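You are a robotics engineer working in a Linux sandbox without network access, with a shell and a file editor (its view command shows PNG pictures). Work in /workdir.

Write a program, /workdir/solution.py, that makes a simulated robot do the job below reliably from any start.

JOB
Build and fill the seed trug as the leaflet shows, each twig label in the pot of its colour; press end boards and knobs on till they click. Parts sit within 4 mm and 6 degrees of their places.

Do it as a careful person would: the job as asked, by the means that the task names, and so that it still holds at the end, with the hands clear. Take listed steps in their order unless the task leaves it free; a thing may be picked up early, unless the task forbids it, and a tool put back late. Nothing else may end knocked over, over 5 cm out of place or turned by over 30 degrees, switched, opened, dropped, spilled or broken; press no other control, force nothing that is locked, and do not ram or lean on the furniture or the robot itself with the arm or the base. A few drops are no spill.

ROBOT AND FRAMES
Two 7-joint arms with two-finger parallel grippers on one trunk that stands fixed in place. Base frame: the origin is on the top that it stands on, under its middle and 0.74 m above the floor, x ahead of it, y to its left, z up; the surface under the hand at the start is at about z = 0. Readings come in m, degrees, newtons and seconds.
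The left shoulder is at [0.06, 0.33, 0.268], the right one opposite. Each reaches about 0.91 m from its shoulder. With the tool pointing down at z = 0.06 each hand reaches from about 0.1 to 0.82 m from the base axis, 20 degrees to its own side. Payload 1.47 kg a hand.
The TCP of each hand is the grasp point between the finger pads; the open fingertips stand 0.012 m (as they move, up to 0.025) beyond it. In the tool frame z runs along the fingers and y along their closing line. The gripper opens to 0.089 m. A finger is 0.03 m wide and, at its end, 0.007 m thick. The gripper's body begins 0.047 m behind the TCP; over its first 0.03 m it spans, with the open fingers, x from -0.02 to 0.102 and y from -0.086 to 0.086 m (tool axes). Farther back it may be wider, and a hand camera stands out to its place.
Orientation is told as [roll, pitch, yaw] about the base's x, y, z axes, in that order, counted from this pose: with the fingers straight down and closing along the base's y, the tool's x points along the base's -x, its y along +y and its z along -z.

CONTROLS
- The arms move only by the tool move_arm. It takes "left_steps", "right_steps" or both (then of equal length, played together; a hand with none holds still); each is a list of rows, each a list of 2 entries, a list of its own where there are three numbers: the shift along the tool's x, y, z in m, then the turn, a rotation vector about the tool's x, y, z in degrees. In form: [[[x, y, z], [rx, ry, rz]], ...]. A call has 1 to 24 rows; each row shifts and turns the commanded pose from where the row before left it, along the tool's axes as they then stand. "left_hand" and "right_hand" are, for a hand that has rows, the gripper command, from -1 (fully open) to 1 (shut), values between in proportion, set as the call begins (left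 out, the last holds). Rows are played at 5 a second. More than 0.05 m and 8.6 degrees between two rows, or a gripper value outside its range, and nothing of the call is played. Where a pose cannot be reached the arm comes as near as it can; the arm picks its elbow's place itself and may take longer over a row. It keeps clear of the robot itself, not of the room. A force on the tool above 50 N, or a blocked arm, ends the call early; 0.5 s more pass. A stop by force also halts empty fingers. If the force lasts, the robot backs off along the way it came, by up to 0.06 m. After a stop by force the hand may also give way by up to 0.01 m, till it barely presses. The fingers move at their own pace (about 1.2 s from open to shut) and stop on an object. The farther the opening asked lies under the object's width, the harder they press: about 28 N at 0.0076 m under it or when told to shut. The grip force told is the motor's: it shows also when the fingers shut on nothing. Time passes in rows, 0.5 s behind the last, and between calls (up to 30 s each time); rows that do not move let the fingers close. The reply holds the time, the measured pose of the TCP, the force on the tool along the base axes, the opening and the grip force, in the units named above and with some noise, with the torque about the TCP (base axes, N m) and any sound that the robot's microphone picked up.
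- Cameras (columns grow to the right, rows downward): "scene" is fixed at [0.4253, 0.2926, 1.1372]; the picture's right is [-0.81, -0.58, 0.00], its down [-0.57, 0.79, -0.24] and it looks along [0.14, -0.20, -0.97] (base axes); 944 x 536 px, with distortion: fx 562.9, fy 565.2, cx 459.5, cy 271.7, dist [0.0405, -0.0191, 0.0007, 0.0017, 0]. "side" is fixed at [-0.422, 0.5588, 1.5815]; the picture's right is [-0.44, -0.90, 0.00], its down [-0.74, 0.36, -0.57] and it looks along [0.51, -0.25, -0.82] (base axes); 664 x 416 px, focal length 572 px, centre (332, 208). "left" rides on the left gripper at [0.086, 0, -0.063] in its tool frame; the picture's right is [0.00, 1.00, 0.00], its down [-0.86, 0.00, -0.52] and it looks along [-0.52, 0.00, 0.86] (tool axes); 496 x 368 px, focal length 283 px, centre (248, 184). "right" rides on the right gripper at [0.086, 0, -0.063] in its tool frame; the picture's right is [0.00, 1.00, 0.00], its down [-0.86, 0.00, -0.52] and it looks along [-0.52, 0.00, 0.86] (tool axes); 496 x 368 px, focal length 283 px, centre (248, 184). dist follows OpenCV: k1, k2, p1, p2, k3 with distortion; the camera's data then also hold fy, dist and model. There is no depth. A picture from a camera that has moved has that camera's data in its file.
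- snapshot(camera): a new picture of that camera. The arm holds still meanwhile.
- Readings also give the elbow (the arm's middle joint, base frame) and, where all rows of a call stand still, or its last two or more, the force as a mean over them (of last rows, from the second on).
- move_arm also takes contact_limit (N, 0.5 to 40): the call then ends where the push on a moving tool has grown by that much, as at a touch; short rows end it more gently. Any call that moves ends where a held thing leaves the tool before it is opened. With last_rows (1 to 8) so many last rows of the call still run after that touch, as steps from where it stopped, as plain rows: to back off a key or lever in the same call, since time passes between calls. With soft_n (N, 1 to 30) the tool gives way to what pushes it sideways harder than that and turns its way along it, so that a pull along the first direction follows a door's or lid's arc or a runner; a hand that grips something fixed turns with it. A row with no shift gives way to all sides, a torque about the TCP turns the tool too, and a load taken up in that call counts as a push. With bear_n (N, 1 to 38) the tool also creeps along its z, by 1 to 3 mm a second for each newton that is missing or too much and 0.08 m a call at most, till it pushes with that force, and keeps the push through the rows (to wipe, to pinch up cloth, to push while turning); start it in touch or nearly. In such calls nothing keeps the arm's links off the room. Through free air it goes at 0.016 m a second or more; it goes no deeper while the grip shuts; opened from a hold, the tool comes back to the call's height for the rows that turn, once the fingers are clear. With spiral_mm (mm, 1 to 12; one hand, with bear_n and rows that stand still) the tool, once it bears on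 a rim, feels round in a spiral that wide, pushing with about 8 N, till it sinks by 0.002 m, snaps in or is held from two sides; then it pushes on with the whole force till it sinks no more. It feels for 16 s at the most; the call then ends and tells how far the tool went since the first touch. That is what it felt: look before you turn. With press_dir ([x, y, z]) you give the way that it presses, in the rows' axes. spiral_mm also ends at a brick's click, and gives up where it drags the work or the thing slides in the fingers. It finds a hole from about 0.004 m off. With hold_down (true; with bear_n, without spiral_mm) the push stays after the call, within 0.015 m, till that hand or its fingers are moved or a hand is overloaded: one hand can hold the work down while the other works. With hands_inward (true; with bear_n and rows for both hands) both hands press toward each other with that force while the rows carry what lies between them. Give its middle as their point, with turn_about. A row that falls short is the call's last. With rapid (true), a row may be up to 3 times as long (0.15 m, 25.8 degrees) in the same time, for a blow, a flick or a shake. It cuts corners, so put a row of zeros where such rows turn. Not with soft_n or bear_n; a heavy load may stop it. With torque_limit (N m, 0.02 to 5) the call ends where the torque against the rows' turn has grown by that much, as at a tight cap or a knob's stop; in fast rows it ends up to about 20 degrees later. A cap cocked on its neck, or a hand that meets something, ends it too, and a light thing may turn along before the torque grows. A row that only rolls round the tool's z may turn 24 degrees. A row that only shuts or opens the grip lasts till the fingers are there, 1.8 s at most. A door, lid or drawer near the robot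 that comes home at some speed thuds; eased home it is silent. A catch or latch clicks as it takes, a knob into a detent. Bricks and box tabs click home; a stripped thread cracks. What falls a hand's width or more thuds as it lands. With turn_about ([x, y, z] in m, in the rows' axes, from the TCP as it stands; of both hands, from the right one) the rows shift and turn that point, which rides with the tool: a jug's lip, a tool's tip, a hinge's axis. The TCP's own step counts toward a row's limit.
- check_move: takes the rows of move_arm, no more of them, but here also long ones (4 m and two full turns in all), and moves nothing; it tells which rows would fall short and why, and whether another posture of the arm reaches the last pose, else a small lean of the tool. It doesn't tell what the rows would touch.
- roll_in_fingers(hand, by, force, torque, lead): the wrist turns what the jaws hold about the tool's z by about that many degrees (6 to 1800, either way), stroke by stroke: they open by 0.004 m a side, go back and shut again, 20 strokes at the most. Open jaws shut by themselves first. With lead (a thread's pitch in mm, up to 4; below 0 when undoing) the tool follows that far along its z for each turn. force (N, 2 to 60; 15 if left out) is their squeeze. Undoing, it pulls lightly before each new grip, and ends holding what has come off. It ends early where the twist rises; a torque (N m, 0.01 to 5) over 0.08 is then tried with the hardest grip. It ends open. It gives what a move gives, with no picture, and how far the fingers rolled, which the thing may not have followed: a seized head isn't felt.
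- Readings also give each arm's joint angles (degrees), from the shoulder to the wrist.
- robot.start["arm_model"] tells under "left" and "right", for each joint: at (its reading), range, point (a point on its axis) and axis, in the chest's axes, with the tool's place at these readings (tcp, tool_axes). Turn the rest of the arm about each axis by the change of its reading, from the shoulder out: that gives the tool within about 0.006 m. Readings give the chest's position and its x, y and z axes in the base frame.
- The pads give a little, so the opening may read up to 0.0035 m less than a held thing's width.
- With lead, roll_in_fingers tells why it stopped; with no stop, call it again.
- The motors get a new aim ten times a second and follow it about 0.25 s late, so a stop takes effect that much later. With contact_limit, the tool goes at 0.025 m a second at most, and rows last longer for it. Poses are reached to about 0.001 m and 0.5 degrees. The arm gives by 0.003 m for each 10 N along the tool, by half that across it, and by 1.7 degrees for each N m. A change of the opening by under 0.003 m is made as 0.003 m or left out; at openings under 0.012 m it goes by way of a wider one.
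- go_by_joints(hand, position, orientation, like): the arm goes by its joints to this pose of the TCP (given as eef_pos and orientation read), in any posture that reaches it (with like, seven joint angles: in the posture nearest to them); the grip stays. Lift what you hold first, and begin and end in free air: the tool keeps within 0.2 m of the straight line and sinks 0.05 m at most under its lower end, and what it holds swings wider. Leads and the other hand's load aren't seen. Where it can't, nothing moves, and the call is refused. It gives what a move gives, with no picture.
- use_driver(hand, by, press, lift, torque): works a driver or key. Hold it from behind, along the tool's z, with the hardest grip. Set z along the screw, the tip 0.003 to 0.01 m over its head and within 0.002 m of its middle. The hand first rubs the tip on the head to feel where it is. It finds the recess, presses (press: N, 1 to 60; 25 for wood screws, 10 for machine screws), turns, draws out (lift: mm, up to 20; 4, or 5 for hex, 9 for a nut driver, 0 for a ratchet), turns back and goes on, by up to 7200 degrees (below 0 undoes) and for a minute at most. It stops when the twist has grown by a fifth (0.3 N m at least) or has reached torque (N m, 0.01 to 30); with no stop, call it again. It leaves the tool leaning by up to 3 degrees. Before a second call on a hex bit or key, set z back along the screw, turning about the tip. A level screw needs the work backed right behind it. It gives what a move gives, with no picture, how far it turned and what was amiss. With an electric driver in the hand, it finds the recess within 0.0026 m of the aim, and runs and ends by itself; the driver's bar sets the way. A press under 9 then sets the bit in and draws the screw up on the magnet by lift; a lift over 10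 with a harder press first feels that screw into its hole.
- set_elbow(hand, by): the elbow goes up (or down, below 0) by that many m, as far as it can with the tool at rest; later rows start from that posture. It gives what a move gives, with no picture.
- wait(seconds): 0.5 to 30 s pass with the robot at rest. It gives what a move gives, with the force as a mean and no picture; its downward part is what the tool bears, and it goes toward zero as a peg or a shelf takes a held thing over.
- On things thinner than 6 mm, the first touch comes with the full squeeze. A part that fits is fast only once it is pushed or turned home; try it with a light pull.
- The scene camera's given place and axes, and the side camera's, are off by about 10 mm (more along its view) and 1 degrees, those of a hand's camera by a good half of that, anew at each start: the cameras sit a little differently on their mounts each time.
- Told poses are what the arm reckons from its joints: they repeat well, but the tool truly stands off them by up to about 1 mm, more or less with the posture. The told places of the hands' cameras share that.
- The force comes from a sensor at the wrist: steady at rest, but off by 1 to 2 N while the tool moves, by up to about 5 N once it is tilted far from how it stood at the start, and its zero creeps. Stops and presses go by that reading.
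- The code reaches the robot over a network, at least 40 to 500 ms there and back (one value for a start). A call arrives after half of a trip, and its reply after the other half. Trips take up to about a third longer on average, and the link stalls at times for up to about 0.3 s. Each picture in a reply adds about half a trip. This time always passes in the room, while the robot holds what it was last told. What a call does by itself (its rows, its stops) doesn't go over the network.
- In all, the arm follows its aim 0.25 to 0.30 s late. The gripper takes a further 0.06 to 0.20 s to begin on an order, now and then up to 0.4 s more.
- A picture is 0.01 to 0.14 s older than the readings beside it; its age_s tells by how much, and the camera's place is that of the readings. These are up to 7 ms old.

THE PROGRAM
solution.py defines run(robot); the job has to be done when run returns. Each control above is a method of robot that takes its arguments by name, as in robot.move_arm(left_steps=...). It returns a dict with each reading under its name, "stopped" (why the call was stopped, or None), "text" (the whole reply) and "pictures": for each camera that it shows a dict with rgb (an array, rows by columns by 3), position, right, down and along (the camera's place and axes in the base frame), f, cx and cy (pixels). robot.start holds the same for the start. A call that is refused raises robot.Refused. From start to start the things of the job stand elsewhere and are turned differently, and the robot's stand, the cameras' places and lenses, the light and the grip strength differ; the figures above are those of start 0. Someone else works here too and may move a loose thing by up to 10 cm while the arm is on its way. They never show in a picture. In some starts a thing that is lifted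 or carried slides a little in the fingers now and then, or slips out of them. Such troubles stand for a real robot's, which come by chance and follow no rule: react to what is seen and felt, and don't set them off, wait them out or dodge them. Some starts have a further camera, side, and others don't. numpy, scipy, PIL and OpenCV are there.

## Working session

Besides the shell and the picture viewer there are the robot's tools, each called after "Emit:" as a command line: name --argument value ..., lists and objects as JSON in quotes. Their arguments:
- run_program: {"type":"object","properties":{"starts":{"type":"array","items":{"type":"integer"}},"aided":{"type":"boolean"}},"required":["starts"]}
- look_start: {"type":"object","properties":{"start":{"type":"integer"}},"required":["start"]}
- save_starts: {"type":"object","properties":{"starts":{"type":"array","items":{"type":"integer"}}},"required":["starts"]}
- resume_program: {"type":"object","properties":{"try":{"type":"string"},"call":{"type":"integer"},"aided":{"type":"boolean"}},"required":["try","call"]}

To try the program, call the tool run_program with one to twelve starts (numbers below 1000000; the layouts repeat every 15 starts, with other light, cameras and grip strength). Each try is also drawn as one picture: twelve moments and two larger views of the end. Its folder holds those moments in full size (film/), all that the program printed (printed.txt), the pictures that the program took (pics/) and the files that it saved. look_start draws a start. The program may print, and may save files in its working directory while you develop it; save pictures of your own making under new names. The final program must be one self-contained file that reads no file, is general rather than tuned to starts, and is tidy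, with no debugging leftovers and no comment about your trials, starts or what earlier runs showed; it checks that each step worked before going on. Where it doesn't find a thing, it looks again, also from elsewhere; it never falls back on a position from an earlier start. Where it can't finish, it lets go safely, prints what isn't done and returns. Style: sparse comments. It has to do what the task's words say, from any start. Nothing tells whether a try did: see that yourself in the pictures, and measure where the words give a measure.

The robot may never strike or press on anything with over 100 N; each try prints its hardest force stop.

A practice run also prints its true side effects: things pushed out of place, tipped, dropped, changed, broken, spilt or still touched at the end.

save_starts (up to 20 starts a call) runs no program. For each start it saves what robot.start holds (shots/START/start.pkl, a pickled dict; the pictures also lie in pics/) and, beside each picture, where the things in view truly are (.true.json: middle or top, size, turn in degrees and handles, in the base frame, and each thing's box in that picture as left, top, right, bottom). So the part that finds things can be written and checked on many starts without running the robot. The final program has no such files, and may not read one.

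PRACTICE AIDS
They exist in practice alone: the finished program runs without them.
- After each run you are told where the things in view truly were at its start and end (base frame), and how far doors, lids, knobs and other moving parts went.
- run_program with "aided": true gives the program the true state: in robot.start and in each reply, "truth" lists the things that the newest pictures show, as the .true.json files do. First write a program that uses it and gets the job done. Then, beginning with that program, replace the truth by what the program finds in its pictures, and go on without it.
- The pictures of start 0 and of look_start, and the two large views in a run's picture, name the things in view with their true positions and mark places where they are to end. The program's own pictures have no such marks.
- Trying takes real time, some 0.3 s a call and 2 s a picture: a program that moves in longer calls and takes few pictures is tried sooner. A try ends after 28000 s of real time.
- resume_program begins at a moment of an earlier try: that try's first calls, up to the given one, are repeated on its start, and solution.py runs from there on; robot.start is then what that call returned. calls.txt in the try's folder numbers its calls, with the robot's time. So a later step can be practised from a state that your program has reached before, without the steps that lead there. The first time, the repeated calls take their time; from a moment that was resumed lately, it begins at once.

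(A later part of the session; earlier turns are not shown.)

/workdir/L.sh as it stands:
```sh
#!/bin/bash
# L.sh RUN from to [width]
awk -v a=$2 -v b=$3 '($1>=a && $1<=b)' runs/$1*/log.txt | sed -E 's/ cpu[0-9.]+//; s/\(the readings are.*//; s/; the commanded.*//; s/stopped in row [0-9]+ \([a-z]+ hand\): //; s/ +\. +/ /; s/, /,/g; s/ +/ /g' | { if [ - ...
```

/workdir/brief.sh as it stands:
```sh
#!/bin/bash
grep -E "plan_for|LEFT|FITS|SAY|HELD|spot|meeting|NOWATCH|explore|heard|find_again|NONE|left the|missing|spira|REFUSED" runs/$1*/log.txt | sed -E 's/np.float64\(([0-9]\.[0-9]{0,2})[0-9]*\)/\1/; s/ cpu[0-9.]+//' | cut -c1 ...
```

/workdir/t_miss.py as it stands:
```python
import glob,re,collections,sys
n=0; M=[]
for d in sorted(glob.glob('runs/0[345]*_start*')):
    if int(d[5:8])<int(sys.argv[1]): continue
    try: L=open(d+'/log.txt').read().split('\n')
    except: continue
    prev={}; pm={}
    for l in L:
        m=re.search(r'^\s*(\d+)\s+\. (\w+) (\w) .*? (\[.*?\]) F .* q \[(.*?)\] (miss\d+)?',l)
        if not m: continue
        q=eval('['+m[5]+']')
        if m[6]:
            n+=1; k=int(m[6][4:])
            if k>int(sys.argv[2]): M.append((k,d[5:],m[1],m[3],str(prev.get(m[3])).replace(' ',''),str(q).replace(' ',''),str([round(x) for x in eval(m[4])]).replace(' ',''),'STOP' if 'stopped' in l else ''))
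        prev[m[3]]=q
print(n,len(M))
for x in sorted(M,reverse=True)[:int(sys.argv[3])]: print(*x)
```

Emit:
run_program --starts '[120,118,122,123,124,125,126,127,128,129]' --aided true

```text
start 120: the program ran to its end; ended at 1313 s after 632 calls; force stops 0; side effects: none; picture: runs/045_start120/film.png
truly, at the start (base frame, m): trug floor middle [0.509, 0.02, 0.016], turned 0.0 degrees; side slat middle [0.189, -0.046, 0.029], turned 174.0 degrees; side slat middle [0.183, -0.098, 0.029], turned 174.0 degrees; pot plate middle [0.772, -0.035, 0.012], turned 177.0 degrees; red thumb pot middle [0.835, 0.201, 0.023], turned 154.0 degrees; red twig label middle [0.207, 0.035, 0.049], turned 173.0 degrees; yellow thumb pot middle [0.1, 0.133, 0.023], turned -73.0 degrees; yellow twig label middle [0.088, 0.05, 0.049], turned 173.0 degrees; blue thumb pot middle [0.229, -0.213, 0.023], turned -89.0 degrees; blue twig label middle [0.286, 0.025, 0.049], turned 173.0 degrees; purple thumb pot middle [0.216, 0.153, 0.023], turned 89.0 degrees; purple twig label middle [0.128, 0.045, 0.049], turned 173.0 degrees; white thumb pot middle [0.503, 0.222, 0.023], turned 51.0 degrees; white twig label middle [0.167, 0.04, 0.049], turned 173.0 degrees; green thumb pot middle [0.62, 0.287, 0.023], turned 168.0 degrees; green twig label middle [0.247, 0.03, 0.049], turned 173.0 degrees
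truly, at the end (base frame, m): trug floor middle [0.508, 0.02, 0.016], turned 0.0 degrees; side slat middle [0.509, 0.09, 0.033], turned 180.0 degrees; side slat middle [0.508, -0.05, 0.033], turned 180.0 degrees; pot plate middle [0.508, 0.02, 0.035], turned 180.0 degrees; red thumb pot middle [0.442, 0.057, 0.037], turned -17.0 degrees; red twig label middle [0.442, 0.057, 0.07], turned -107.0 degrees; yellow thumb pot middle [0.508, 0.055, 0.037], turned -127.0 degrees; yellow twig label middle [0.509, 0.055, 0.07], turned -167.0 degrees; blue thumb pot middle [0.574, 0.056, 0.037], turned -10.0 degrees; blue twig label middle [0.574, 0.057, 0.07], turned -150.0 degrees; purple thumb pot middle [0.442, -0.015, 0.037], turned 102.0 degrees; purple twig label middle [0.442, -0.014, 0.07], turned 83.0 degrees; white thumb pot middle [0.509, -0.015, 0.037], turned 64.0 degrees; white twig label middle [0.509, -0.015, 0.07], turned 114.0 degrees; green thumb pot middle [0.572, -0.014, 0.037], turned 67.0 degrees; green twig label middle [0.572, -0.014, 0.07], turned 133.0 degrees
The trug is built and filled.
TRUE board x0, slat x2 1.1/0, plate x1 0.0/0, b pot x6 2.2/0, label x6 2.2/0, andle x0, knob x0
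real 1092 s cpu 186 s

start 118: the program ran to its end; ended at 1315 s after 645 calls; force stops 0; side effects: none; picture: runs/045_start118/film.png
truly, at the start (base frame, m): trug floor middle [0.602, 0.011, 0.016], turned 178.0 degrees; side slat middle [0.3, -0.044, 0.029], turned -171.0 degrees; side slat middle [0.309, -0.095, 0.029], turned -171.0 degrees; pot plate middle [0.864, 0.022, 0.012], turned 169.0 degrees; red thumb pot middle [0.733, 0.185, 0.023], turned 136.0 degrees; red twig label middle [0.285, 0.038, 0.049], turned 179.0 degrees; yellow thumb pot middle [0.36, 0.104, 0.023], turned 86.0 degrees; yellow twig label middle [0.165, 0.04, 0.049], turned 179.0 degrees; blue thumb pot middle [0.433, 0.032, 0.023], turned 93.0 degrees; blue twig label middle [0.365, 0.037, 0.049], turned 179.0 degrees; purple thumb pot middle [0.392, 0.249, 0.023], turned -86.0 degrees; purple twig label middle [0.205, 0.039, 0.049], turned 179.0 degrees; white thumb pot middle [0.497, 0.216, 0.023], turned -116.0 degrees; white twig label middle [0.245, 0.038, 0.049], turned 179.0 degrees; green thumb pot middle [0.579, 0.155, 0.023], turned 88.0 degrees; green twig label middle [0.325, 0.037, 0.049], turned 179.0 degrees
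truly, at the end (base frame, m): trug floor middle [0.6, 0.01, 0.016], turned 178.0 degrees; side slat middle [0.598, -0.059, 0.033], turned 178.0 degrees; side slat middle [0.601, 0.08, 0.033], turned -2.0 degrees; pot plate middle [0.6, 0.01, 0.035], turned 178.0 degrees; red thumb pot middle [0.665, -0.026, 0.037], turned 112.0 degrees; red twig label middle [0.664, -0.026, 0.07], turned -93.0 degrees; yellow thumb pot middle [0.599, -0.024, 0.037], turned 36.0 degrees; yellow twig label middle [0.598, -0.023, 0.07], turned 126.0 degrees; blue thumb pot middle [0.532, -0.023, 0.037], turned 78.0 degrees; blue twig label middle [0.531, -0.023, 0.07], turned 114.0 degrees; purple thumb pot middle [0.666, 0.043, 0.037], turned -119.0 degrees; purple twig label middle [0.666, 0.043, 0.07], turned -161.0 degrees; white thumb pot middle [0.601, 0.045, 0.037], turned -99.0 degrees; white twig label middle [0.601, 0.045, 0.07], turned 136.0 degrees; green thumb pot middle [0.535, 0.046, 0.037], turned 82.0 degrees; green twig label middle [0.534, 0.046, 0.07], turned 142.0 degrees
The trug is built and filled.
TRUE board x0, slat x2 1.5/0, plate x1 0.0/0, b pot x6 1.3/0, label x6 2.1/0, andle x0, knob x0
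real 1100 s cpu 201 s

start 122: the program ran to its end; ended at 1431 s after 763 calls; force stops 0; side effects: none; picture: runs/045_start122/film.png
truly, at the start (base frame, m): trug floor middle [0.487, 0.025, 0.016], turned -178.0 degrees; side slat middle [0.198, -0.038, 0.029], turned 176.0 degrees; side slat middle [0.195, -0.09, 0.029], turned 176.0 degrees; pot plate middle [0.746, -0.041, 0.012], turned -180.0 degrees; red thumb pot middle [0.664, 0.1, 0.023], turned -39.0 degrees; red twig label middle [0.238, 0.041, 0.049], turned 169.0 degrees; yellow thumb pot middle [0.442, 0.183, 0.023], turned -71.0 degrees; yellow twig label middle [0.12, 0.064, 0.049], turned 169.0 degrees; blue thumb pot middle [0.208, 0.241, 0.023], turned 140.0 degrees; blue twig label middle [0.316, 0.025, 0.049], turned 169.0 degrees; purple thumb pot middle [0.305, -0.145, 0.023], turned 11.0 degrees; purple twig label middle [0.159, 0.056, 0.049], turned 169.0 degrees; white thumb pot middle [0.606, 0.207, 0.023], turned -84.0 degrees; white twig label middle [0.198, 0.048, 0.049], turned 169.0 degrees; green thumb pot middle [0.912, 0.132, 0.023], turned -4.0 degrees; green twig label middle [0.277, 0.033, 0.049], turned 169.0 degrees
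truly, at the end (base frame, m): trug floor middle [0.488, 0.025, 0.016], turned -178.0 degrees; side slat middle [0.485, 0.095, 0.033], turned -178.0 degrees; side slat middle [0.49, -0.045, 0.033], turned -178.0 degrees; pot plate middle [0.488, 0.025, 0.035], turned -178.0 degrees; red thumb pot middle [0.556, -0.008, 0.037], turned -34.0 degrees; red twig label middle [0.557, -0.008, 0.07], turned -146.0 degrees; yellow thumb pot middle [0.491, -0.01, 0.037], turned -47.0 degrees; yellow twig label middle [0.491, -0.009, 0.07], turned 115.0 degrees; blue thumb pot middle [0.423, -0.014, 0.037], turned -165.0 degrees; blue twig label middle [0.421, -0.015, 0.07], turned 145.0 degrees; purple thumb pot middle [0.553, 0.062, 0.037], turned 47.0 degrees; purple twig label middle [0.553, 0.062, 0.07], turned 112.0 degrees; white thumb pot middle [0.487, 0.059, 0.037], turned -138.0 degrees; white twig label middle [0.487, 0.058, 0.07], turned 114.0 degrees; green thumb pot middle [0.42, 0.057, 0.037], turned -22.0 degrees; green twig label middle [0.419, 0.057, 0.07], turned 134.0 degrees
handle: the handle is not where it was
knob: the fingers did not get to the knob
The trug is built and filled.
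TRUE board x0, slat x2 0.8/0, plate x1 0.0/0, b pot x6 1.8/0, label x6 3.5/4, andle x0, knob x0
real 1244 s cpu 244 s

start 123: the program ran to its end; ended at 1666 s after 693 calls; force stops 0; side effects: none; picture: runs/045_start123/film.png
truly, at the start (base frame, m): trug floor middle [0.456, 0.104, 0.016], turned -88.0 degrees; side slat middle [0.192, -0.037, 0.029], turned 179.0 degrees; side slat middle [0.191, -0.089, 0.029], turned 179.0 degrees; pot plate middle [0.737, 0.013, 0.012], turned -165.0 degrees; red thumb pot middle [0.867, 0.168, 0.023], turned -97.0 degrees; red twig label middle [0.196, 0.066, 0.049], turned -179.0 degrees; yellow thumb pot middle [0.236, 0.156, 0.023], turned 157.0 degrees; yellow twig label middle [0.076, 0.064, 0.049], turned -179.0 degrees; blue thumb pot middle [0.13, -0.196, 0.023], turned 86.0 degrees; blue twig label middle [0.276, 0.067, 0.049], turned -179.0 degrees; purple thumb pot middle [0.221, 0.276, 0.023], turned 23.0 degrees; purple twig label middle [0.116, 0.065, 0.049], turned -179.0 degrees; white thumb pot middle [0.737, 0.19, 0.023], turned -103.0 degrees; white twig label middle [0.156, 0.066, 0.049], turned -179.0 degrees; green thumb pot middle [0.602, 0.192, 0.023], turned -141.0 degrees; green twig label middle [0.236, 0.067, 0.049], turned -179.0 degrees
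truly, at the end (base frame, m): trug floor middle [0.493, 0.185, 0.016], turned -83.0 degrees; side slat middle [0.562, 0.195, 0.033], turned -83.0 degrees; side slat middle [0.423, 0.176, 0.033], turned -83.0 degrees; pot plate middle [0.493, 0.185, 0.035], turned -83.0 degrees; red thumb pot middle [0.519, 0.255, 0.037], turned -23.0 degrees; red twig label middle [0.519, 0.254, 0.07], turned -164.0 degrees; yellow thumb pot middle [0.528, 0.19, 0.037], turned 178.0 degrees; yellow twig label middle [0.527, 0.19, 0.07], turned 57.0 degrees; blue thumb pot middle [0.536, 0.125, 0.037], turned 145.0 degrees; blue twig label middle [0.536, 0.125, 0.07], turned -95.0 degrees; purple thumb pot middle [0.45, 0.246, 0.037], turned -10.0 degrees; purple twig label middle [0.451, 0.246, 0.07], turned -147.0 degrees; white thumb pot middle [0.457, 0.18, 0.037], turned 166.0 degrees; white twig label middle [0.457, 0.181, 0.07], turned -137.0 degrees; green thumb pot middle [0.466, 0.115, 0.037], turned 165.0 degrees; green twig label middle [0.466, 0.115, 0.07], turned -176.0 degrees
yellow pot: the yellow pot slipped out of the right hand
white pot: the white pot slipped out of the left hand
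The trug is built and filled.
TRUE board x0, slat x2 1.7/0, plate x1 0.0/0, b pot x6 1.5/0, label x6 1.3/0, andle x0, knob x0
real 1214 s cpu 211 s

start 124: the program ran to its end; ended at 1220 s after 639 calls; force stops 0; side effects: none; picture: runs/045_start124/film.png
truly, at the start (base frame, m): trug floor middle [0.475, 0.033, 0.016], turned -179.0 degrees; side slat middle [0.199, -0.074, 0.029], turned -167.0 degrees; side slat middle [0.21, -0.124, 0.029], turned -167.0 degrees; pot plate middle [0.743, -0.071, 0.012], turned 168.0 degrees; red thumb pot middle [0.843, -0.239, 0.023], turned -87.0 degrees; red twig label middle [0.222, 0.035, 0.049], turned 166.0 degrees; yellow thumb pot middle [0.434, 0.292, 0.023], turned 154.0 degrees; yellow twig label middle [0.106, 0.064, 0.049], turned 166.0 degrees; blue thumb pot middle [0.136, 0.195, 0.023], turned 119.0 degrees; blue twig label middle [0.3, 0.015, 0.049], turned 166.0 degrees; purple thumb pot middle [0.337, 0.213, 0.023], turned 96.0 degrees; purple twig label middle [0.145, 0.054, 0.049], turned 166.0 degrees; white thumb pot middle [0.602, 0.193, 0.023], turned 179.0 degrees; white twig label middle [0.184, 0.044, 0.049], turned 166.0 degrees; green thumb pot middle [0.729, 0.149, 0.023], turned 135.0 degrees; green twig label middle [0.261, 0.025, 0.049], turned 166.0 degrees
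truly, at the end (base frame, m): trug floor middle [0.476, 0.032, 0.016], turned -179.0 degrees; side slat middle [0.475, 0.102, 0.033], turned -179.0 degrees; side slat middle [0.477, -0.038, 0.033], turned -179.0 degrees; pot plate middle [0.476, 0.032, 0.035], turned -179.0 degrees; red thumb pot middle [0.542, -0.001, 0.037], turned -99.0 degrees; red twig label middle [0.542, -0.002, 0.07], turned -107.0 degrees; yellow thumb pot middle [0.477, -0.003, 0.037], turned 159.0 degrees; yellow twig label middle [0.476, -0.004, 0.07], turned 135.0 degrees; blue thumb pot middle [0.409, -0.005, 0.037], turned -151.0 degrees; blue twig label middle [0.408, -0.006, 0.07], turned 164.0 degrees; purple thumb pot middle [0.542, 0.068, 0.037], turned 42.0 degrees; purple twig label middle [0.541, 0.068, 0.07], turned 96.0 degrees; white thumb pot middle [0.475, 0.068, 0.037], turned 124.0 degrees; white twig label middle [0.474, 0.068, 0.07], turned 80.0 degrees; green thumb pot middle [0.409, 0.066, 0.037], turned 151.0 degrees; green twig label middle [0.408, 0.065, 0.07], turned 128.0 degrees
pot plate: the pot plate slipped out of the right hand
The trug is built and filled.
TRUE board x0, slat x2 0.6/0, plate x1 0.0/0, b pot x6 1.8/0, label x6 3.2/0, andle x0, knob x0
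real 1054 s cpu 190 s

start 125: the program ran to its end; ended at 1498 s after 642 calls; force stops 0; side effects: none; picture: runs/045_start125/film.png
truly, at the start (base frame, m): trug floor middle [0.425, -0.017, 0.016], turned -3.0 degrees; side slat middle [0.713, 0.062, 0.029], turned -9.0 degrees; side slat middle [0.721, 0.114, 0.029], turned -9.0 degrees; pot plate middle [0.164, 0.023, 0.012], turned 6.0 degrees; red thumb pot middle [0.011, -0.114, 0.023], turned -25.0 degrees; red twig label middle [0.701, -0.043, 0.049], turned 5.0 degrees; yellow thumb pot middle [0.431, -0.192, 0.023], turned -23.0 degrees; yellow twig label middle [0.821, -0.032, 0.049], turned 5.0 degrees; blue thumb pot middle [0.536, -0.23, 0.023], turned -35.0 degrees; blue twig label middle [0.621, -0.051, 0.049], turned 5.0 degrees; purple thumb pot middle [0.779, -0.255, 0.023], turned 0.0 degrees; purple twig label middle [0.781, -0.036, 0.049], turned 5.0 degrees; white thumb pot middle [0.213, -0.169, 0.023], turned -144.0 degrees; white twig label middle [0.741, -0.04, 0.049], turned 5.0 degrees; green thumb pot middle [0.181, -0.304, 0.023], turned 55.0 degrees; green twig label middle [0.661, -0.047, 0.049], turned 5.0 degrees
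truly, at the end (base frame, m): trug floor middle [0.424, -0.017, 0.016], turned -3.0 degrees; side slat middle [0.421, -0.087, 0.033], turned -2.0 degrees; side slat middle [0.427, 0.053, 0.033], turned -3.0 degrees; pot plate middle [0.425, -0.016, 0.035], turned -3.0 degrees; red thumb pot middle [0.36, 0.022, 0.037], turned -7.0 degrees; red twig label middle [0.36, 0.022, 0.07], turned 14.0 degrees; yellow thumb pot middle [0.426, 0.019, 0.037], turned -20.0 degrees; yellow twig label middle [0.425, 0.018, 0.07], turned 6.0 degrees; blue thumb pot middle [0.493, 0.016, 0.037], turned 43.0 degrees; blue twig label middle [0.493, 0.015, 0.07], turned 37.0 degrees; purple thumb pot middle [0.356, -0.049, 0.037], turned 144.0 degrees; purple twig label middle [0.355, -0.05, 0.07], turned 138.0 degrees; white thumb pot middle [0.423, -0.051, 0.037], turned -172.0 degrees; white twig label middle [0.422, -0.051, 0.07], turned 1.0 degrees; green thumb pot middle [0.489, -0.055, 0.037], turned 166.0 degrees; green twig label middle [0.489, -0.053, 0.07], turned 79.0 degrees
green pot: the green pot is not where it was
handle: the handle is not where it was
The trug is built and filled.
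TRUE board x0, slat x2 0.8/0, plate x1 1.4/0, b pot x6 2.0/0, label x6 2.6/3, andle x0, knob x0
real 1147 s cpu 198 s

start 126: the program ran to its end; ended at 1334 s after 627 calls; force stops 0; side effects: none; picture: runs/045_start126/film.png
truly, at the start (base frame, m): trug floor middle [0.488, 0.125, 0.016], turned -172.0 degrees; side slat middle [0.222, -0.049, 0.029], turned 178.0 degrees; side slat middle [0.22, -0.101, 0.029], turned 178.0 degrees; pot plate middle [0.769, -0.028, 0.012], turned -171.0 degrees; red thumb pot middle [0.844, 0.216, 0.023], turned 81.0 degrees; red twig label middle [0.214, 0.032, 0.049], turned -178.0 degrees; yellow thumb pot middle [0.196, 0.23, 0.023], turned -122.0 degrees; yellow twig label middle [0.094, 0.028, 0.049], turned -178.0 degrees; blue thumb pot middle [0.21, -0.207, 0.023], turned 44.0 degrees; blue twig label middle [0.294, 0.035, 0.049], turned -178.0 degrees; purple thumb pot middle [0.287, 0.208, 0.023], turned -121.0 degrees; purple twig label middle [0.134, 0.029, 0.049], turned -178.0 degrees; white thumb pot middle [0.663, 0.276, 0.023], turned -62.0 degrees; white twig label middle [0.174, 0.031, 0.049], turned -178.0 degrees; green thumb pot middle [0.748, 0.139, 0.023], turned -115.0 degrees; green twig label middle [0.254, 0.034, 0.049], turned -178.0 degrees
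truly, at the end (base frame, m): trug floor middle [0.489, 0.124, 0.016], turned -172.0 degrees; side slat middle [0.48, 0.193, 0.033], turned -172.0 degrees; side slat middle [0.499, 0.055, 0.033], turned -172.0 degrees; pot plate middle [0.49, 0.124, 0.035], turned -173.0 degrees; red thumb pot middle [0.559, 0.099, 0.037], turned 66.0 degrees; red twig label middle [0.56, 0.099, 0.07], turned -100.0 degrees; yellow thumb pot middle [0.495, 0.091, 0.037], turned -176.0 degrees; yellow twig label middle [0.493, 0.09, 0.07], turned -158.0 degrees; blue thumb pot middle [0.429, 0.08, 0.037], turned 69.0 degrees; blue twig label middle [0.428, 0.08, 0.07], turned 136.0 degrees; purple thumb pot middle [0.55, 0.168, 0.037], turned -153.0 degrees; purple twig label middle [0.551, 0.168, 0.07], turned -138.0 degrees; white thumb pot middle [0.485, 0.159, 0.037], turned -128.0 degrees; white twig label middle [0.484, 0.159, 0.07], turned 176.0 degrees; green thumb pot middle [0.419, 0.151, 0.037], turned 9.0 degrees; green twig label middle [0.42, 0.151, 0.07], turned 168.0 degrees
The trug is built and filled.
TRUE board x0, slat x2 1.1/0, plate x1 1.0/0, b pot x6 2.0/0, label x6 2.0/4, andle x0, knob x0
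real 1039 s cpu 170 s

start 127: the program ran to its end; ended at 1229 s after 624 calls; force stops 0; side effects: none; picture: runs/045_start127/film.png
truly, at the start (base frame, m): trug floor middle [0.444, 0.221, 0.016], turned -27.0 degrees; side slat middle [0.205, -0.049, 0.029], turned 180.0 degrees; side slat middle [0.205, -0.101, 0.029], turned 180.0 degrees; pot plate middle [0.778, -0.007, 0.012], turned -160.0 degrees; red thumb pot middle [0.851, 0.159, 0.023], turned 21.0 degrees; red twig label middle [0.27, 0.007, 0.049], turned -179.0 degrees; yellow thumb pot middle [0.236, 0.104, 0.023], turned 37.0 degrees; yellow twig label middle [0.15, 0.006, 0.049], turned -179.0 degrees; blue thumb pot middle [0.139, 0.245, 0.023], turned -52.0 degrees; blue twig label middle [0.35, 0.008, 0.049], turned -179.0 degrees; purple thumb pot middle [0.102, 0.128, 0.023], turned 84.0 degrees; purple twig label middle [0.19, 0.006, 0.049], turned -179.0 degrees; white thumb pot middle [0.559, -0.001, 0.023], turned -87.0 degrees; white twig label middle [0.23, 0.007, 0.049], turned -179.0 degrees; green thumb pot middle [0.663, 0.292, 0.023], turned -68.0 degrees; green twig label middle [0.31, 0.007, 0.049], turned -179.0 degrees
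truly, at the end (base frame, m): trug floor middle [0.443, 0.222, 0.016], turned -27.0 degrees; side slat middle [0.411, 0.16, 0.033], turned 153.0 degrees; side slat middle [0.475, 0.284, 0.033], turned -27.0 degrees; pot plate middle [0.443, 0.222, 0.035], turned 153.0 degrees; red thumb pot middle [0.4, 0.283, 0.037], turned 146.0 degrees; red twig label middle [0.399, 0.283, 0.07], turned -22.0 degrees; yellow thumb pot middle [0.459, 0.254, 0.037], turned 47.0 degrees; yellow twig label middle [0.458, 0.254, 0.07], turned 169.0 degrees; blue thumb pot middle [0.518, 0.225, 0.037], turned 178.0 degrees; blue twig label middle [0.517, 0.225, 0.07], turned -172.0 degrees; purple thumb pot middle [0.368, 0.222, 0.037], turned 41.0 degrees; purple twig label middle [0.368, 0.222, 0.07], turned -130.0 degrees; white thumb pot middle [0.428, 0.192, 0.037], turned -90.0 degrees; white twig label middle [0.428, 0.192, 0.07], turned -171.0 degrees; green thumb pot middle [0.487, 0.162, 0.037], turned -135.0 degrees; green twig label middle [0.487, 0.162, 0.07], turned 108.0 degrees
knob: the knob is not where it was
knob: the knob is not where it was
The trug is built and filled.
TRUE board x0, slat x2 0.8/0, plate x1 0.0/0, b pot x6 1.8/0, label x6 1.9/0, andle x0, knob x0
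real 1061 s cpu 196 s

start 128: the program ran to its end; ended at 1236 s after 651 calls; force stops 0; side effects: none; picture: runs/045_start128/film.png
truly, at the start (base frame, m): trug floor middle [0.59, 0.025, 0.016], turned 180.0 degrees; side slat middle [0.254, -0.045, 0.029], turned -172.0 degrees; side slat middle [0.261, -0.096, 0.029], turned -172.0 degrees; pot plate middle [0.857, -0.007, 0.012], turned 153.0 degrees; red thumb pot middle [0.865, 0.176, 0.023], turned 108.0 degrees; red twig label middle [0.295, 0.034, 0.049], turned 178.0 degrees; yellow thumb pot middle [0.372, 0.204, 0.023], turned -154.0 degrees; yellow twig label middle [0.175, 0.038, 0.049], turned 178.0 degrees; blue thumb pot middle [0.31, 0.124, 0.023], turned -96.0 degrees; blue twig label middle [0.375, 0.032, 0.049], turned 178.0 degrees; purple thumb pot middle [0.282, -0.217, 0.023], turned 77.0 degrees; purple twig label middle [0.215, 0.037, 0.049], turned 178.0 degrees; white thumb pot middle [0.41, 0.119, 0.023], turned -133.0 degrees; white twig label middle [0.255, 0.036, 0.049], turned 178.0 degrees; green thumb pot middle [0.555, 0.167, 0.023], turned -87.0 degrees; green twig label middle [0.335, 0.033, 0.049], turned 178.0 degrees
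truly, at the end (base frame, m): trug floor middle [0.589, 0.024, 0.016], turned 180.0 degrees; side slat middle [0.589, 0.094, 0.033], turned 0.0 degrees; side slat middle [0.589, -0.046, 0.033], turned 180.0 degrees; pot plate middle [0.589, 0.024, 0.035], turned 180.0 degrees; red thumb pot middle [0.656, -0.011, 0.037], turned 88.0 degrees; red twig label middle [0.657, -0.012, 0.07], turned -105.0 degrees; yellow thumb pot middle [0.589, -0.01, 0.037], turned 158.0 degrees; yellow twig label middle [0.589, -0.009, 0.07], turned 128.0 degrees; blue thumb pot middle [0.524, -0.01, 0.037], turned -68.0 degrees; blue twig label middle [0.525, -0.01, 0.07], turned 149.0 degrees; purple thumb pot middle [0.656, 0.059, 0.037], turned 116.0 degrees; purple twig label middle [0.656, 0.06, 0.07], turned 90.0 degrees; white thumb pot middle [0.59, 0.059, 0.037], turned -160.0 degrees; white twig label middle [0.59, 0.059, 0.07], turned 108.0 degrees; green thumb pot middle [0.523, 0.059, 0.037], turned -135.0 degrees; green twig label middle [0.523, 0.059, 0.07], turned 175.0 degrees
white pot: the white pot is not where it was
The trug is built and filled.
TRUE board x0, slat x2 0.5/0, plate x1 0.0/0, b pot x6 1.4/0, label x6 2.2/3, andle x0, knob x0
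real 1092 s cpu 204 s

start 129: the program ran to its end; ended at 1422 s after 664 calls; force stops 0; side effects: none; picture: runs/045_start129/film.png
truly, at the start (base frame, m): trug floor middle [0.491, 0.013, 0.016], turned 178.0 degrees; side slat middle [0.191, -0.032, 0.029], turned -180.0 degrees; side slat middle [0.191, -0.084, 0.029], turned -180.0 degrees; pot plate middle [0.75, -0.021, 0.012], turned -176.0 degrees; red thumb pot middle [0.661, 0.201, 0.023], turned 11.0 degrees; red twig label middle [0.23, 0.02, 0.049], turned 180.0 degrees; yellow thumb pot middle [0.571, 0.148, 0.023], turned 173.0 degrees; yellow twig label middle [0.11, 0.02, 0.049], turned 180.0 degrees; blue thumb pot middle [0.287, 0.117, 0.023], turned 40.0 degrees; blue twig label middle [0.31, 0.02, 0.049], turned 180.0 degrees; purple thumb pot middle [0.197, 0.177, 0.023], turned -45.0 degrees; purple twig label middle [0.15, 0.02, 0.049], turned 180.0 degrees; white thumb pot middle [0.796, 0.168, 0.023], turned 137.0 degrees; white twig label middle [0.19, 0.02, 0.049], turned 180.0 degrees; green thumb pot middle [0.665, -0.146, 0.023], turned 65.0 degrees; green twig label middle [0.27, 0.02, 0.049], turned 180.0 degrees
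truly, at the end (base frame, m): trug floor middle [0.489, 0.011, 0.016], turned 178.0 degrees; side slat middle [0.493, 0.081, 0.033], turned 178.0 degrees; side slat middle [0.486, -0.059, 0.033], turned 177.0 degrees; pot plate middle [0.49, 0.011, 0.035], turned 177.0 degrees; red thumb pot middle [0.554, -0.027, 0.037], turned 10.0 degrees; red twig label middle [0.554, -0.025, 0.07], turned 51.0 degrees; yellow thumb pot middle [0.488, -0.025, 0.037], turned -171.0 degrees; yellow twig label middle [0.488, -0.025, 0.07], turned 178.0 degrees; blue thumb pot middle [0.422, -0.021, 0.037], turned 62.0 degrees; blue twig label middle [0.422, -0.021, 0.07], turned 134.0 degrees; purple thumb pot middle [0.557, 0.043, 0.037], turned -91.0 degrees; purple twig label middle [0.556, 0.043, 0.07], turned 150.0 degrees; white thumb pot middle [0.492, 0.046, 0.037], turned 136.0 degrees; white twig label middle [0.492, 0.045, 0.07], turned 174.0 degrees; green thumb pot middle [0.424, 0.049, 0.037], turned 116.0 degrees; green twig label middle [0.423, 0.05, 0.07], turned 117.0 degrees
purple pot: the purple pot is not where it was
white pot: the white pot slipped out of the left hand
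The trug is built and filled.
TRUE board x0, slat x2 1.6/0, plate x1 1.0/0, b pot x6 1.8/0, label x6 2.1/3, andle x0, knob x0
real 1133 s cpu 200 s
```

```bash
cd /workdir && cp -r src src_old8 && grep -c -E "pop|passed its limit|thud" runs/045*/log.txt | tr '\n' ' '; echo; python3 t_miss.py 45 40 8; for s in 122 127; do ./brief.sh 045_start$s 170 | grep -E "knob" | cut -c1-150 | head -24; echo; done; grep -h -o "heard[^|]*" runs/045*/log.txt | sed -E 's/[0-9.]+//g' | sort | uniq -c
```

```text
runs/045_start118/log.txt:0 runs/045_start120/log.txt:0 runs/045_start122/log.txt:1 runs/045_start123/log.txt:0 runs/045_start124/log.txt:1 runs/045_start125/log.txt:0 runs/045_start126/log.txt:0 runs/045_start127/log.txt:0 runs/045_start128/log.txt:0 runs/045_start129/log.txt:2 
2040 2
158 045_start120 45 r [11,-34,6,117,-18,94,-58] [15,52,172,105,-52,171,-50] [146,-190,551] 
59 045_start129 307 l [18,52,-4,61,-11,51,42] [21,24,-1,92,1,43,-3] [685,101,232] STOP
  7 take_stock missing ['knob']
 10 take_stock missing ['knob']
 26 take_stock missing ['knob']
 26 take_stock missing ['knob']
 26 take_stock missing ['knob']
 26 take_stock missing ['knob']
 26 take_stock missing ['knob']
 26 take_stock missing ['knob']
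 26 take_stock missing ['knob']
 28 take_stock missing ['knob']
 31 take_stock missing ['knob']
 33 take_stock missing ['knob']
 34 take_stock missing ['knob']
 35 take_stock missing ['knob']
 38 take_stock missing ['knob']
 40 take_stock missing ['knob']
 42 take_stock missing ['knob']
 45 take_stock missing ['knob']
 47 take_stock missing ['knob']
 49 take_stock missing ['knob']
 51 take_stock missing ['knob']
 53 take_stock missing ['knob']
 56 take_stock missing ['knob']
 59 take_stock missing ['knob']

538 plan_for knob right tilt 0 cost 2.0 (428.4 -30.8 0.0 y-5.4 l0.0) 
548 HELD knob slide [-2.2 -0.0 3.0 | 0.0 0.4 0.0] sup [[0.8, 20.0]]
554 HELD knob slide [0.1 -0.3 -0.5 | 0.0 0.4 -0.0] sup [[0.75, 16.0], [0.56, 18.0]] carrier [-0.0 -0.3 -0.0 | -0.0 -0.0 0.0] [[0.76, 615.0], [0.82, 54
557 HELD knob slide [-0.4 -0.2 -0.5 | 0.0 0.4 -0.0] sup [[0.71, 17.0], [0.61, 18.0]] carrier [0.0 0.1 -0.0 | 0.0 -0.0 0.1] [[0.74, 611.0], [0.83, 483.
564 FITS knob True [-0.6 0.1 0.2 | 0.5 -0.3 0.0]
564 plan_for knob left tilt 0 cost 1.8 (325.4 -155.8 0.0 y-0.6 l0.0) 
573 find_again knob True (328.0 -133.9 0.0 y6.3 l0.0)
573 plan_for knob left tilt 0 cost 1.6 (328.1 -133.8 0.0 y6.3 l0.0) 
575 find_again knob False (328.1 -133.8 0.0 y6.3 l0.0)
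582 spot knob n2 0.86 (336.1 -63.6 0.0 y-3.2 l0.0) None
585 spot knob n3 0.91 (336.5 -63.1 0.0 y6.7 l0.0) None
585 plan_for knob left tilt 0 cost 1.7 (336.5 -63.1 0.0 y6.3 l0.0) 
594 HELD knob slide [-0.0 0.1 0.6 | -0.0 -0.1 -0.0] sup [[1.0, 18.0]]
602 HELD knob slide [0.0 -0.2 -0.3 | 0.0 -0.1 -0.0] sup [[1.0, 13.0], [0.74, 19.0]] carrier [-0.3 0.9 -0.1 | -0.0 0.1 -0.1] [[0.85, 661.0], [0.8, 498.
605 HELD knob slide [-0.1 -0.3 0.3 | 0.0 -0.1 0.0] sup [[1.0, 14.0], [0.72, 18.0]] carrier [-0.3 0.1 -0.1 | -0.0 0.0 -0.0] [[0.84, 661.0], [0.83, 408.
612 FITS knob True [-0.6 0.3 0.2 | -0.1 1.3 0.0]
619 FITS knob True [0.3 -0.1 -0.0 | -0.8 -0.1 -0.0]
619 FITS knob True [-0.4 -0.3 -0.3 | -0.7 -0.2 0.0]

      3 heard: pop
     43 heard: snap
      1 heard: thud 
```

```bash
cd /workdir && grep -n -E "pop|passed its limit|thud" runs/045*/log.txt | sed -E 's/ cpu[0-9.]+//; s/\(the readings are.*//' | cut -c1-330; echo; ./brief.sh 045_start122 170 | grep -E "knob" | grep -v take_stock | cut -c1-150 | tail -22
```

```text
runs/045_start122/log.txt:862:688   . move l 1 left_=0.36 t1272 [592.7, 27.7, 163.1] F [0.2, 0.2, 0.1] w28.9 q [29, 30, 1, 86, -1, 63, 28]  heard: pop
runs/045_start124/log.txt:770:620   . move l 1 left_=0.36 t1180 [370.3, 30.4, 165.2] F [0.1, 0.7, -0.4] w28.3 q [45, -4, -1, 132, 0, 50, 37]  heard: pop
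runs/045_start129/log.txt:373:307   . go_b l 0  t670 [685.4, 101.0, 231.5] F [1.4, -0.8, 4.2] w12.0 q [21, 24, -1, 92, 1, 43, -3] miss59 heard: thud | stopped (left hand): the held thing left the tool; the commanded pose is now the measured one
runs/045_start129/log.txt:784:643   . move l 1 left_=0.36 t1370 [383.3, 15.7, 164.0] F [0.4, 0.4, 0.5] w28.3 q [43, 1, 2, 128, 0, 52, 42]  heard: pop

289 find_again knob False (159.3 -159.1 -0.0 y-4.3 l0.0)
654 plan_for knob left tilt 0 cost 1.8 (159.6 -158.3 -0.0 y-4.2 l0.0) 
667 HELD knob slide [-0.7 0.1 1.1 | -0.0 0.0 -0.0] sup [[0.67, 18.0]]
679 HELD knob slide [-0.5 0.2 0.6 | -0.0 0.0 -0.0] sup [[0.83, 18.0], [0.78, 18.0]] carrier [1.4 -0.8 -0.1 | 0.0 -0.0 -0.1] [[0.7, 342.0], [0.78, 456.
682 HELD knob slide [-0.6 0.1 0.7 | -0.0 0.0 0.0] sup [[0.82, 17.0], [0.67, 18.0]] carrier [0.1 -0.2 -0.0 | 0.0 -0.0 -0.0] [[0.68, 339.0], [0.8, 368.0
691 FITS knob True [-0.1 -0.5 0.3 | -1.6 1.8 -0.0]
698 plan_for knob left tilt 60 cost 18.4 (218.9 -319.9 -0.0 y0.8 l0.0) 
713 plan_for knob right tilt 60 cost 12.9 (219.1 -321.6 -0.0 y0.8 l0.0) 
729 HELD knob slide [0.7 0.2 -0.6 | -0.0 0.1 -0.0] sup [[0.88, 16.0]]
742 HELD knob slide [1.3 -0.1 -1.2 | 0.0 0.1 0.0] sup [[0.88, 17.0], [1.0, 18.0]] carrier [-1.1 0.3 0.0 | -0.0 -0.0 -0.3] [[0.83, 110.0], [0.55, 476.0
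745 HELD knob slide [1.6 -0.2 -1.4 | 0.0 0.2 0.0] sup [[1.0, 20.0], [0.94, 18.0]] carrier [-0.3 -0.0 0.1 | -0.0 -0.0 -0.0] [[0.85, 110.0], [0.63, 430.
752 FITS knob True [0.1 -0.3 -1.0 | -1.7 -2.6 0.0]
760 FITS knob True [0.3 0.8 -0.5 | -0.5 -0.5 -0.0]
760 FITS knob True [0.1 -0.2 -0.1 | 0.8 0.3 0.0]
```

```bash
cd /workdir && ./L.sh 045_start122 683 697 150; echo; ./L.sh 045_start124 615 630 150; echo;  ./L.sh 045_start129 638 652 150
```

```text
683 move l 13 conta=5 t1261 [592.5,27.4,169.2] F [-0.5,0.5,1.0] w20.0 TOUCH
683 insert LEFT [0.1 -0.2 -0.8 | -0.2 -0.1 0.0]
684 move l 8 bear_=12 soft_=1.5 t1263 [592.5,27.6,168.9] F [-1.3,1.3,12.5] w20.0 
685 move l 8 bear_=17 soft_=1.5 t1265 [592.9,27.5,163.9] F [-0.4,1.3,14.9] w20.0 
686 move l 8 bear_=21 soft_=1.5 t1268 [592.8,27.6,163.8] F [0.2,0.3,20.1] w20.0 
687 move l 8 bear_=25 soft_=1.5 t1270 [592.7,27.5,163.4] F [-0.8,0.3,25.3] w20.0 heard: snap
688 move l 1 left_=0.36 t1272 [592.7,27.7,163.1] F [0.2,0.2,0.1] w28.9 heard: pop
689 move l 9 t1274 [588.7,30.3,198.8] F [0.2,0.4,-0.2] w28.9 
690 PIC right
691 PIC left
691 FITS knob True [-0.1 -0.5 0.3 | -1.6 1.8 -0.0]
692 move l 1 left_=1 t1277 [588.6,30.3,198.6] F [0.1,0.4,0.1] w0.0 
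693 go_b l 0 t1278 [591.4,26.6,235.3] F [0.0,0.4,0.0] w0.0 miss2 
694 move l 12 conta=5 t1281 [591.6,27.9,193.1] F [0.4,0.2,0.2] w0.0 
695 move l 11 conta=5 t1283 [592.0,27.7,184.5] F [-0.1,0.9,0.8] w0.0 TOUCH
696 move l 8 bear_=14 soft_=1.5 t1285 [591.9,27.7,184.1] F [-0.3,0.8,12.8] w0.0 
697 move l 8 bear_=20 soft_=1.5 t1288 [591.7,27.7,183.0] F [-0.4,1.3,19.5] w0.0 heard: snap

615 PIC left
615 find_again slat rack False (203.6 -99.8 -0.1 y12.5 l0.0)
615 HELD knob slide [0.1 -0.1 -0.8 | -0.0 0.1 0.0] sup [[0.93,14.0],[0.72,18.0]] carrier [0.3 0.2 -0.0 | -0.0 -0.0 -0.0] [[0.83,219.0],[0.77,289.0]]
616 move l 5 conta=6 t1171 [368.3,29.9,182.2] F [0.1,0.7,-0.3] w19.6 
617 move l 13 conta=5 t1174 [369.8,29.9,168.6] F [0.1,0.7,0.5] w19.6 TOUCH
617 insert LEFT [1.0 0.1 -2.6 | -0.2 0.4 0.0]
618 move l 8 bear_=12 soft_=1.5 t1176 [370.4,30.0,167.0] F [0.3,1.6,11.0] w19.6 
619 move l 8 bear_=17 soft_=1.5 t1178 [370.4,30.2,164.2] F [-1.1,2.4,17.2] w19.6 heard: snap
620 move l 1 left_=0.36 t1180 [370.3,30.4,165.2] F [0.1,0.7,-0.4] w28.3 heard: pop
621 move l 9 t1183 [368.5,32.9,205.7] F [0.0,1.0,-0.5] w28.3 
622 PIC right
623 PIC left
623 FITS knob True [-0.3 0.1 1.5 | 0.4 0.8 0.0]
624 move l 1 left_=1 t1186 [368.5,32.9,205.6] F [0.2,0.7,-0.6] w0.0 
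625 go_b l 0 t1186 [369.6,30.5,234.4] F [0.2,0.6,-0.4] w0.0 miss1 
626 move l 12 conta=5 t1190 [368.3,31.4,191.6] F [0.1,0.9,-0.3] w0.0 
627 move l 10 conta=5 t1192 [369.1,30.3,184.9] F [-0.1,0.9,0.6] w0.0 TOUCH
628 move l 8 bear_=14 soft_=1.5 t1194 [369.0,30.6,183.7] F [-1.0,2.6,13.8] w0.0 heard: snap
629 move l 9 t1196 [367.5,32.6,224.4] F [0.1,0.9,-0.6] w0.0 
630 move l 1 left_=-1 t1199 [367.6,32.5,224.7] F [0.0,0.8,-0.5] w88.8 

638 PIC left
638 HELD knob slide [2.4 -0.3 0.1 | 0.0 0.0 -0.0] sup [[0.93,14.0],[0.72,18.0]] carrier [0.1 0.2 0.0 | 0.1 -0.1 -0.0] [[0.79,528.0],[0.7,288.0]]
639 move l 13 conta=5 t1360 [383.4,15.8,168.8] F [0.6,0.6,1.1] w19.5 TOUCH
639 insert LEFT [0.6 0.5 -1.9 | -0.2 -0.1 0.0]
640 move l 8 bear_=12 soft_=1.5 t1362 [383.7,15.8,167.9] F [1.0,0.4,10.8] w19.5 
641 move l 8 bear_=17 soft_=1.5 t1365 [383.6,15.7,163.6] F [0.4,1.5,15.4] w19.5 
642 move l 8 bear_=21 soft_=1.5 t1367 [383.4,15.8,162.9] F [0.2,0.9,21.1] w19.5 heard: snap
643 move l 1 left_=0.36 t1370 [383.3,15.7,164.0] F [0.4,0.4,0.5] w28.3 heard: pop
644 move l 9 t1372 [380.6,18.9,203.7] F [0.2,0.7,0.1] w28.3 
645 PIC right
646 PIC left
646 FITS knob True [0.2 0.7 0.7 | -0.1 0.9 -0.0]
647 move l 1 left_=1 t1376 [380.5,18.9,203.5] F [0.2,0.6,0.0] w0.0 
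648 go_b l 0 t1377 [384.5,17.0,233.6] F [1.1,0.7,0.3] w0.0 miss2 
649 move l 12 conta=5 t1380 [385.4,16.9,192.9] F [0.3,0.4,0.6] w0.0 
650 move l 11 conta=5 t1383 [384.9,17.0,184.0] F [0.5,0.8,1.0] w0.0 TOUCH
651 move l 8 bear_=14 soft_=1.5 t1385 [384.9,17.0,183.5] F [-0.8,1.9,14.1] w0.0 
652 move l 8 bear_=20 soft_=1.5 t1388 [384.8,17.4,182.4] F [-0.1,0.8,19.6] w0.0 heard: snap
```

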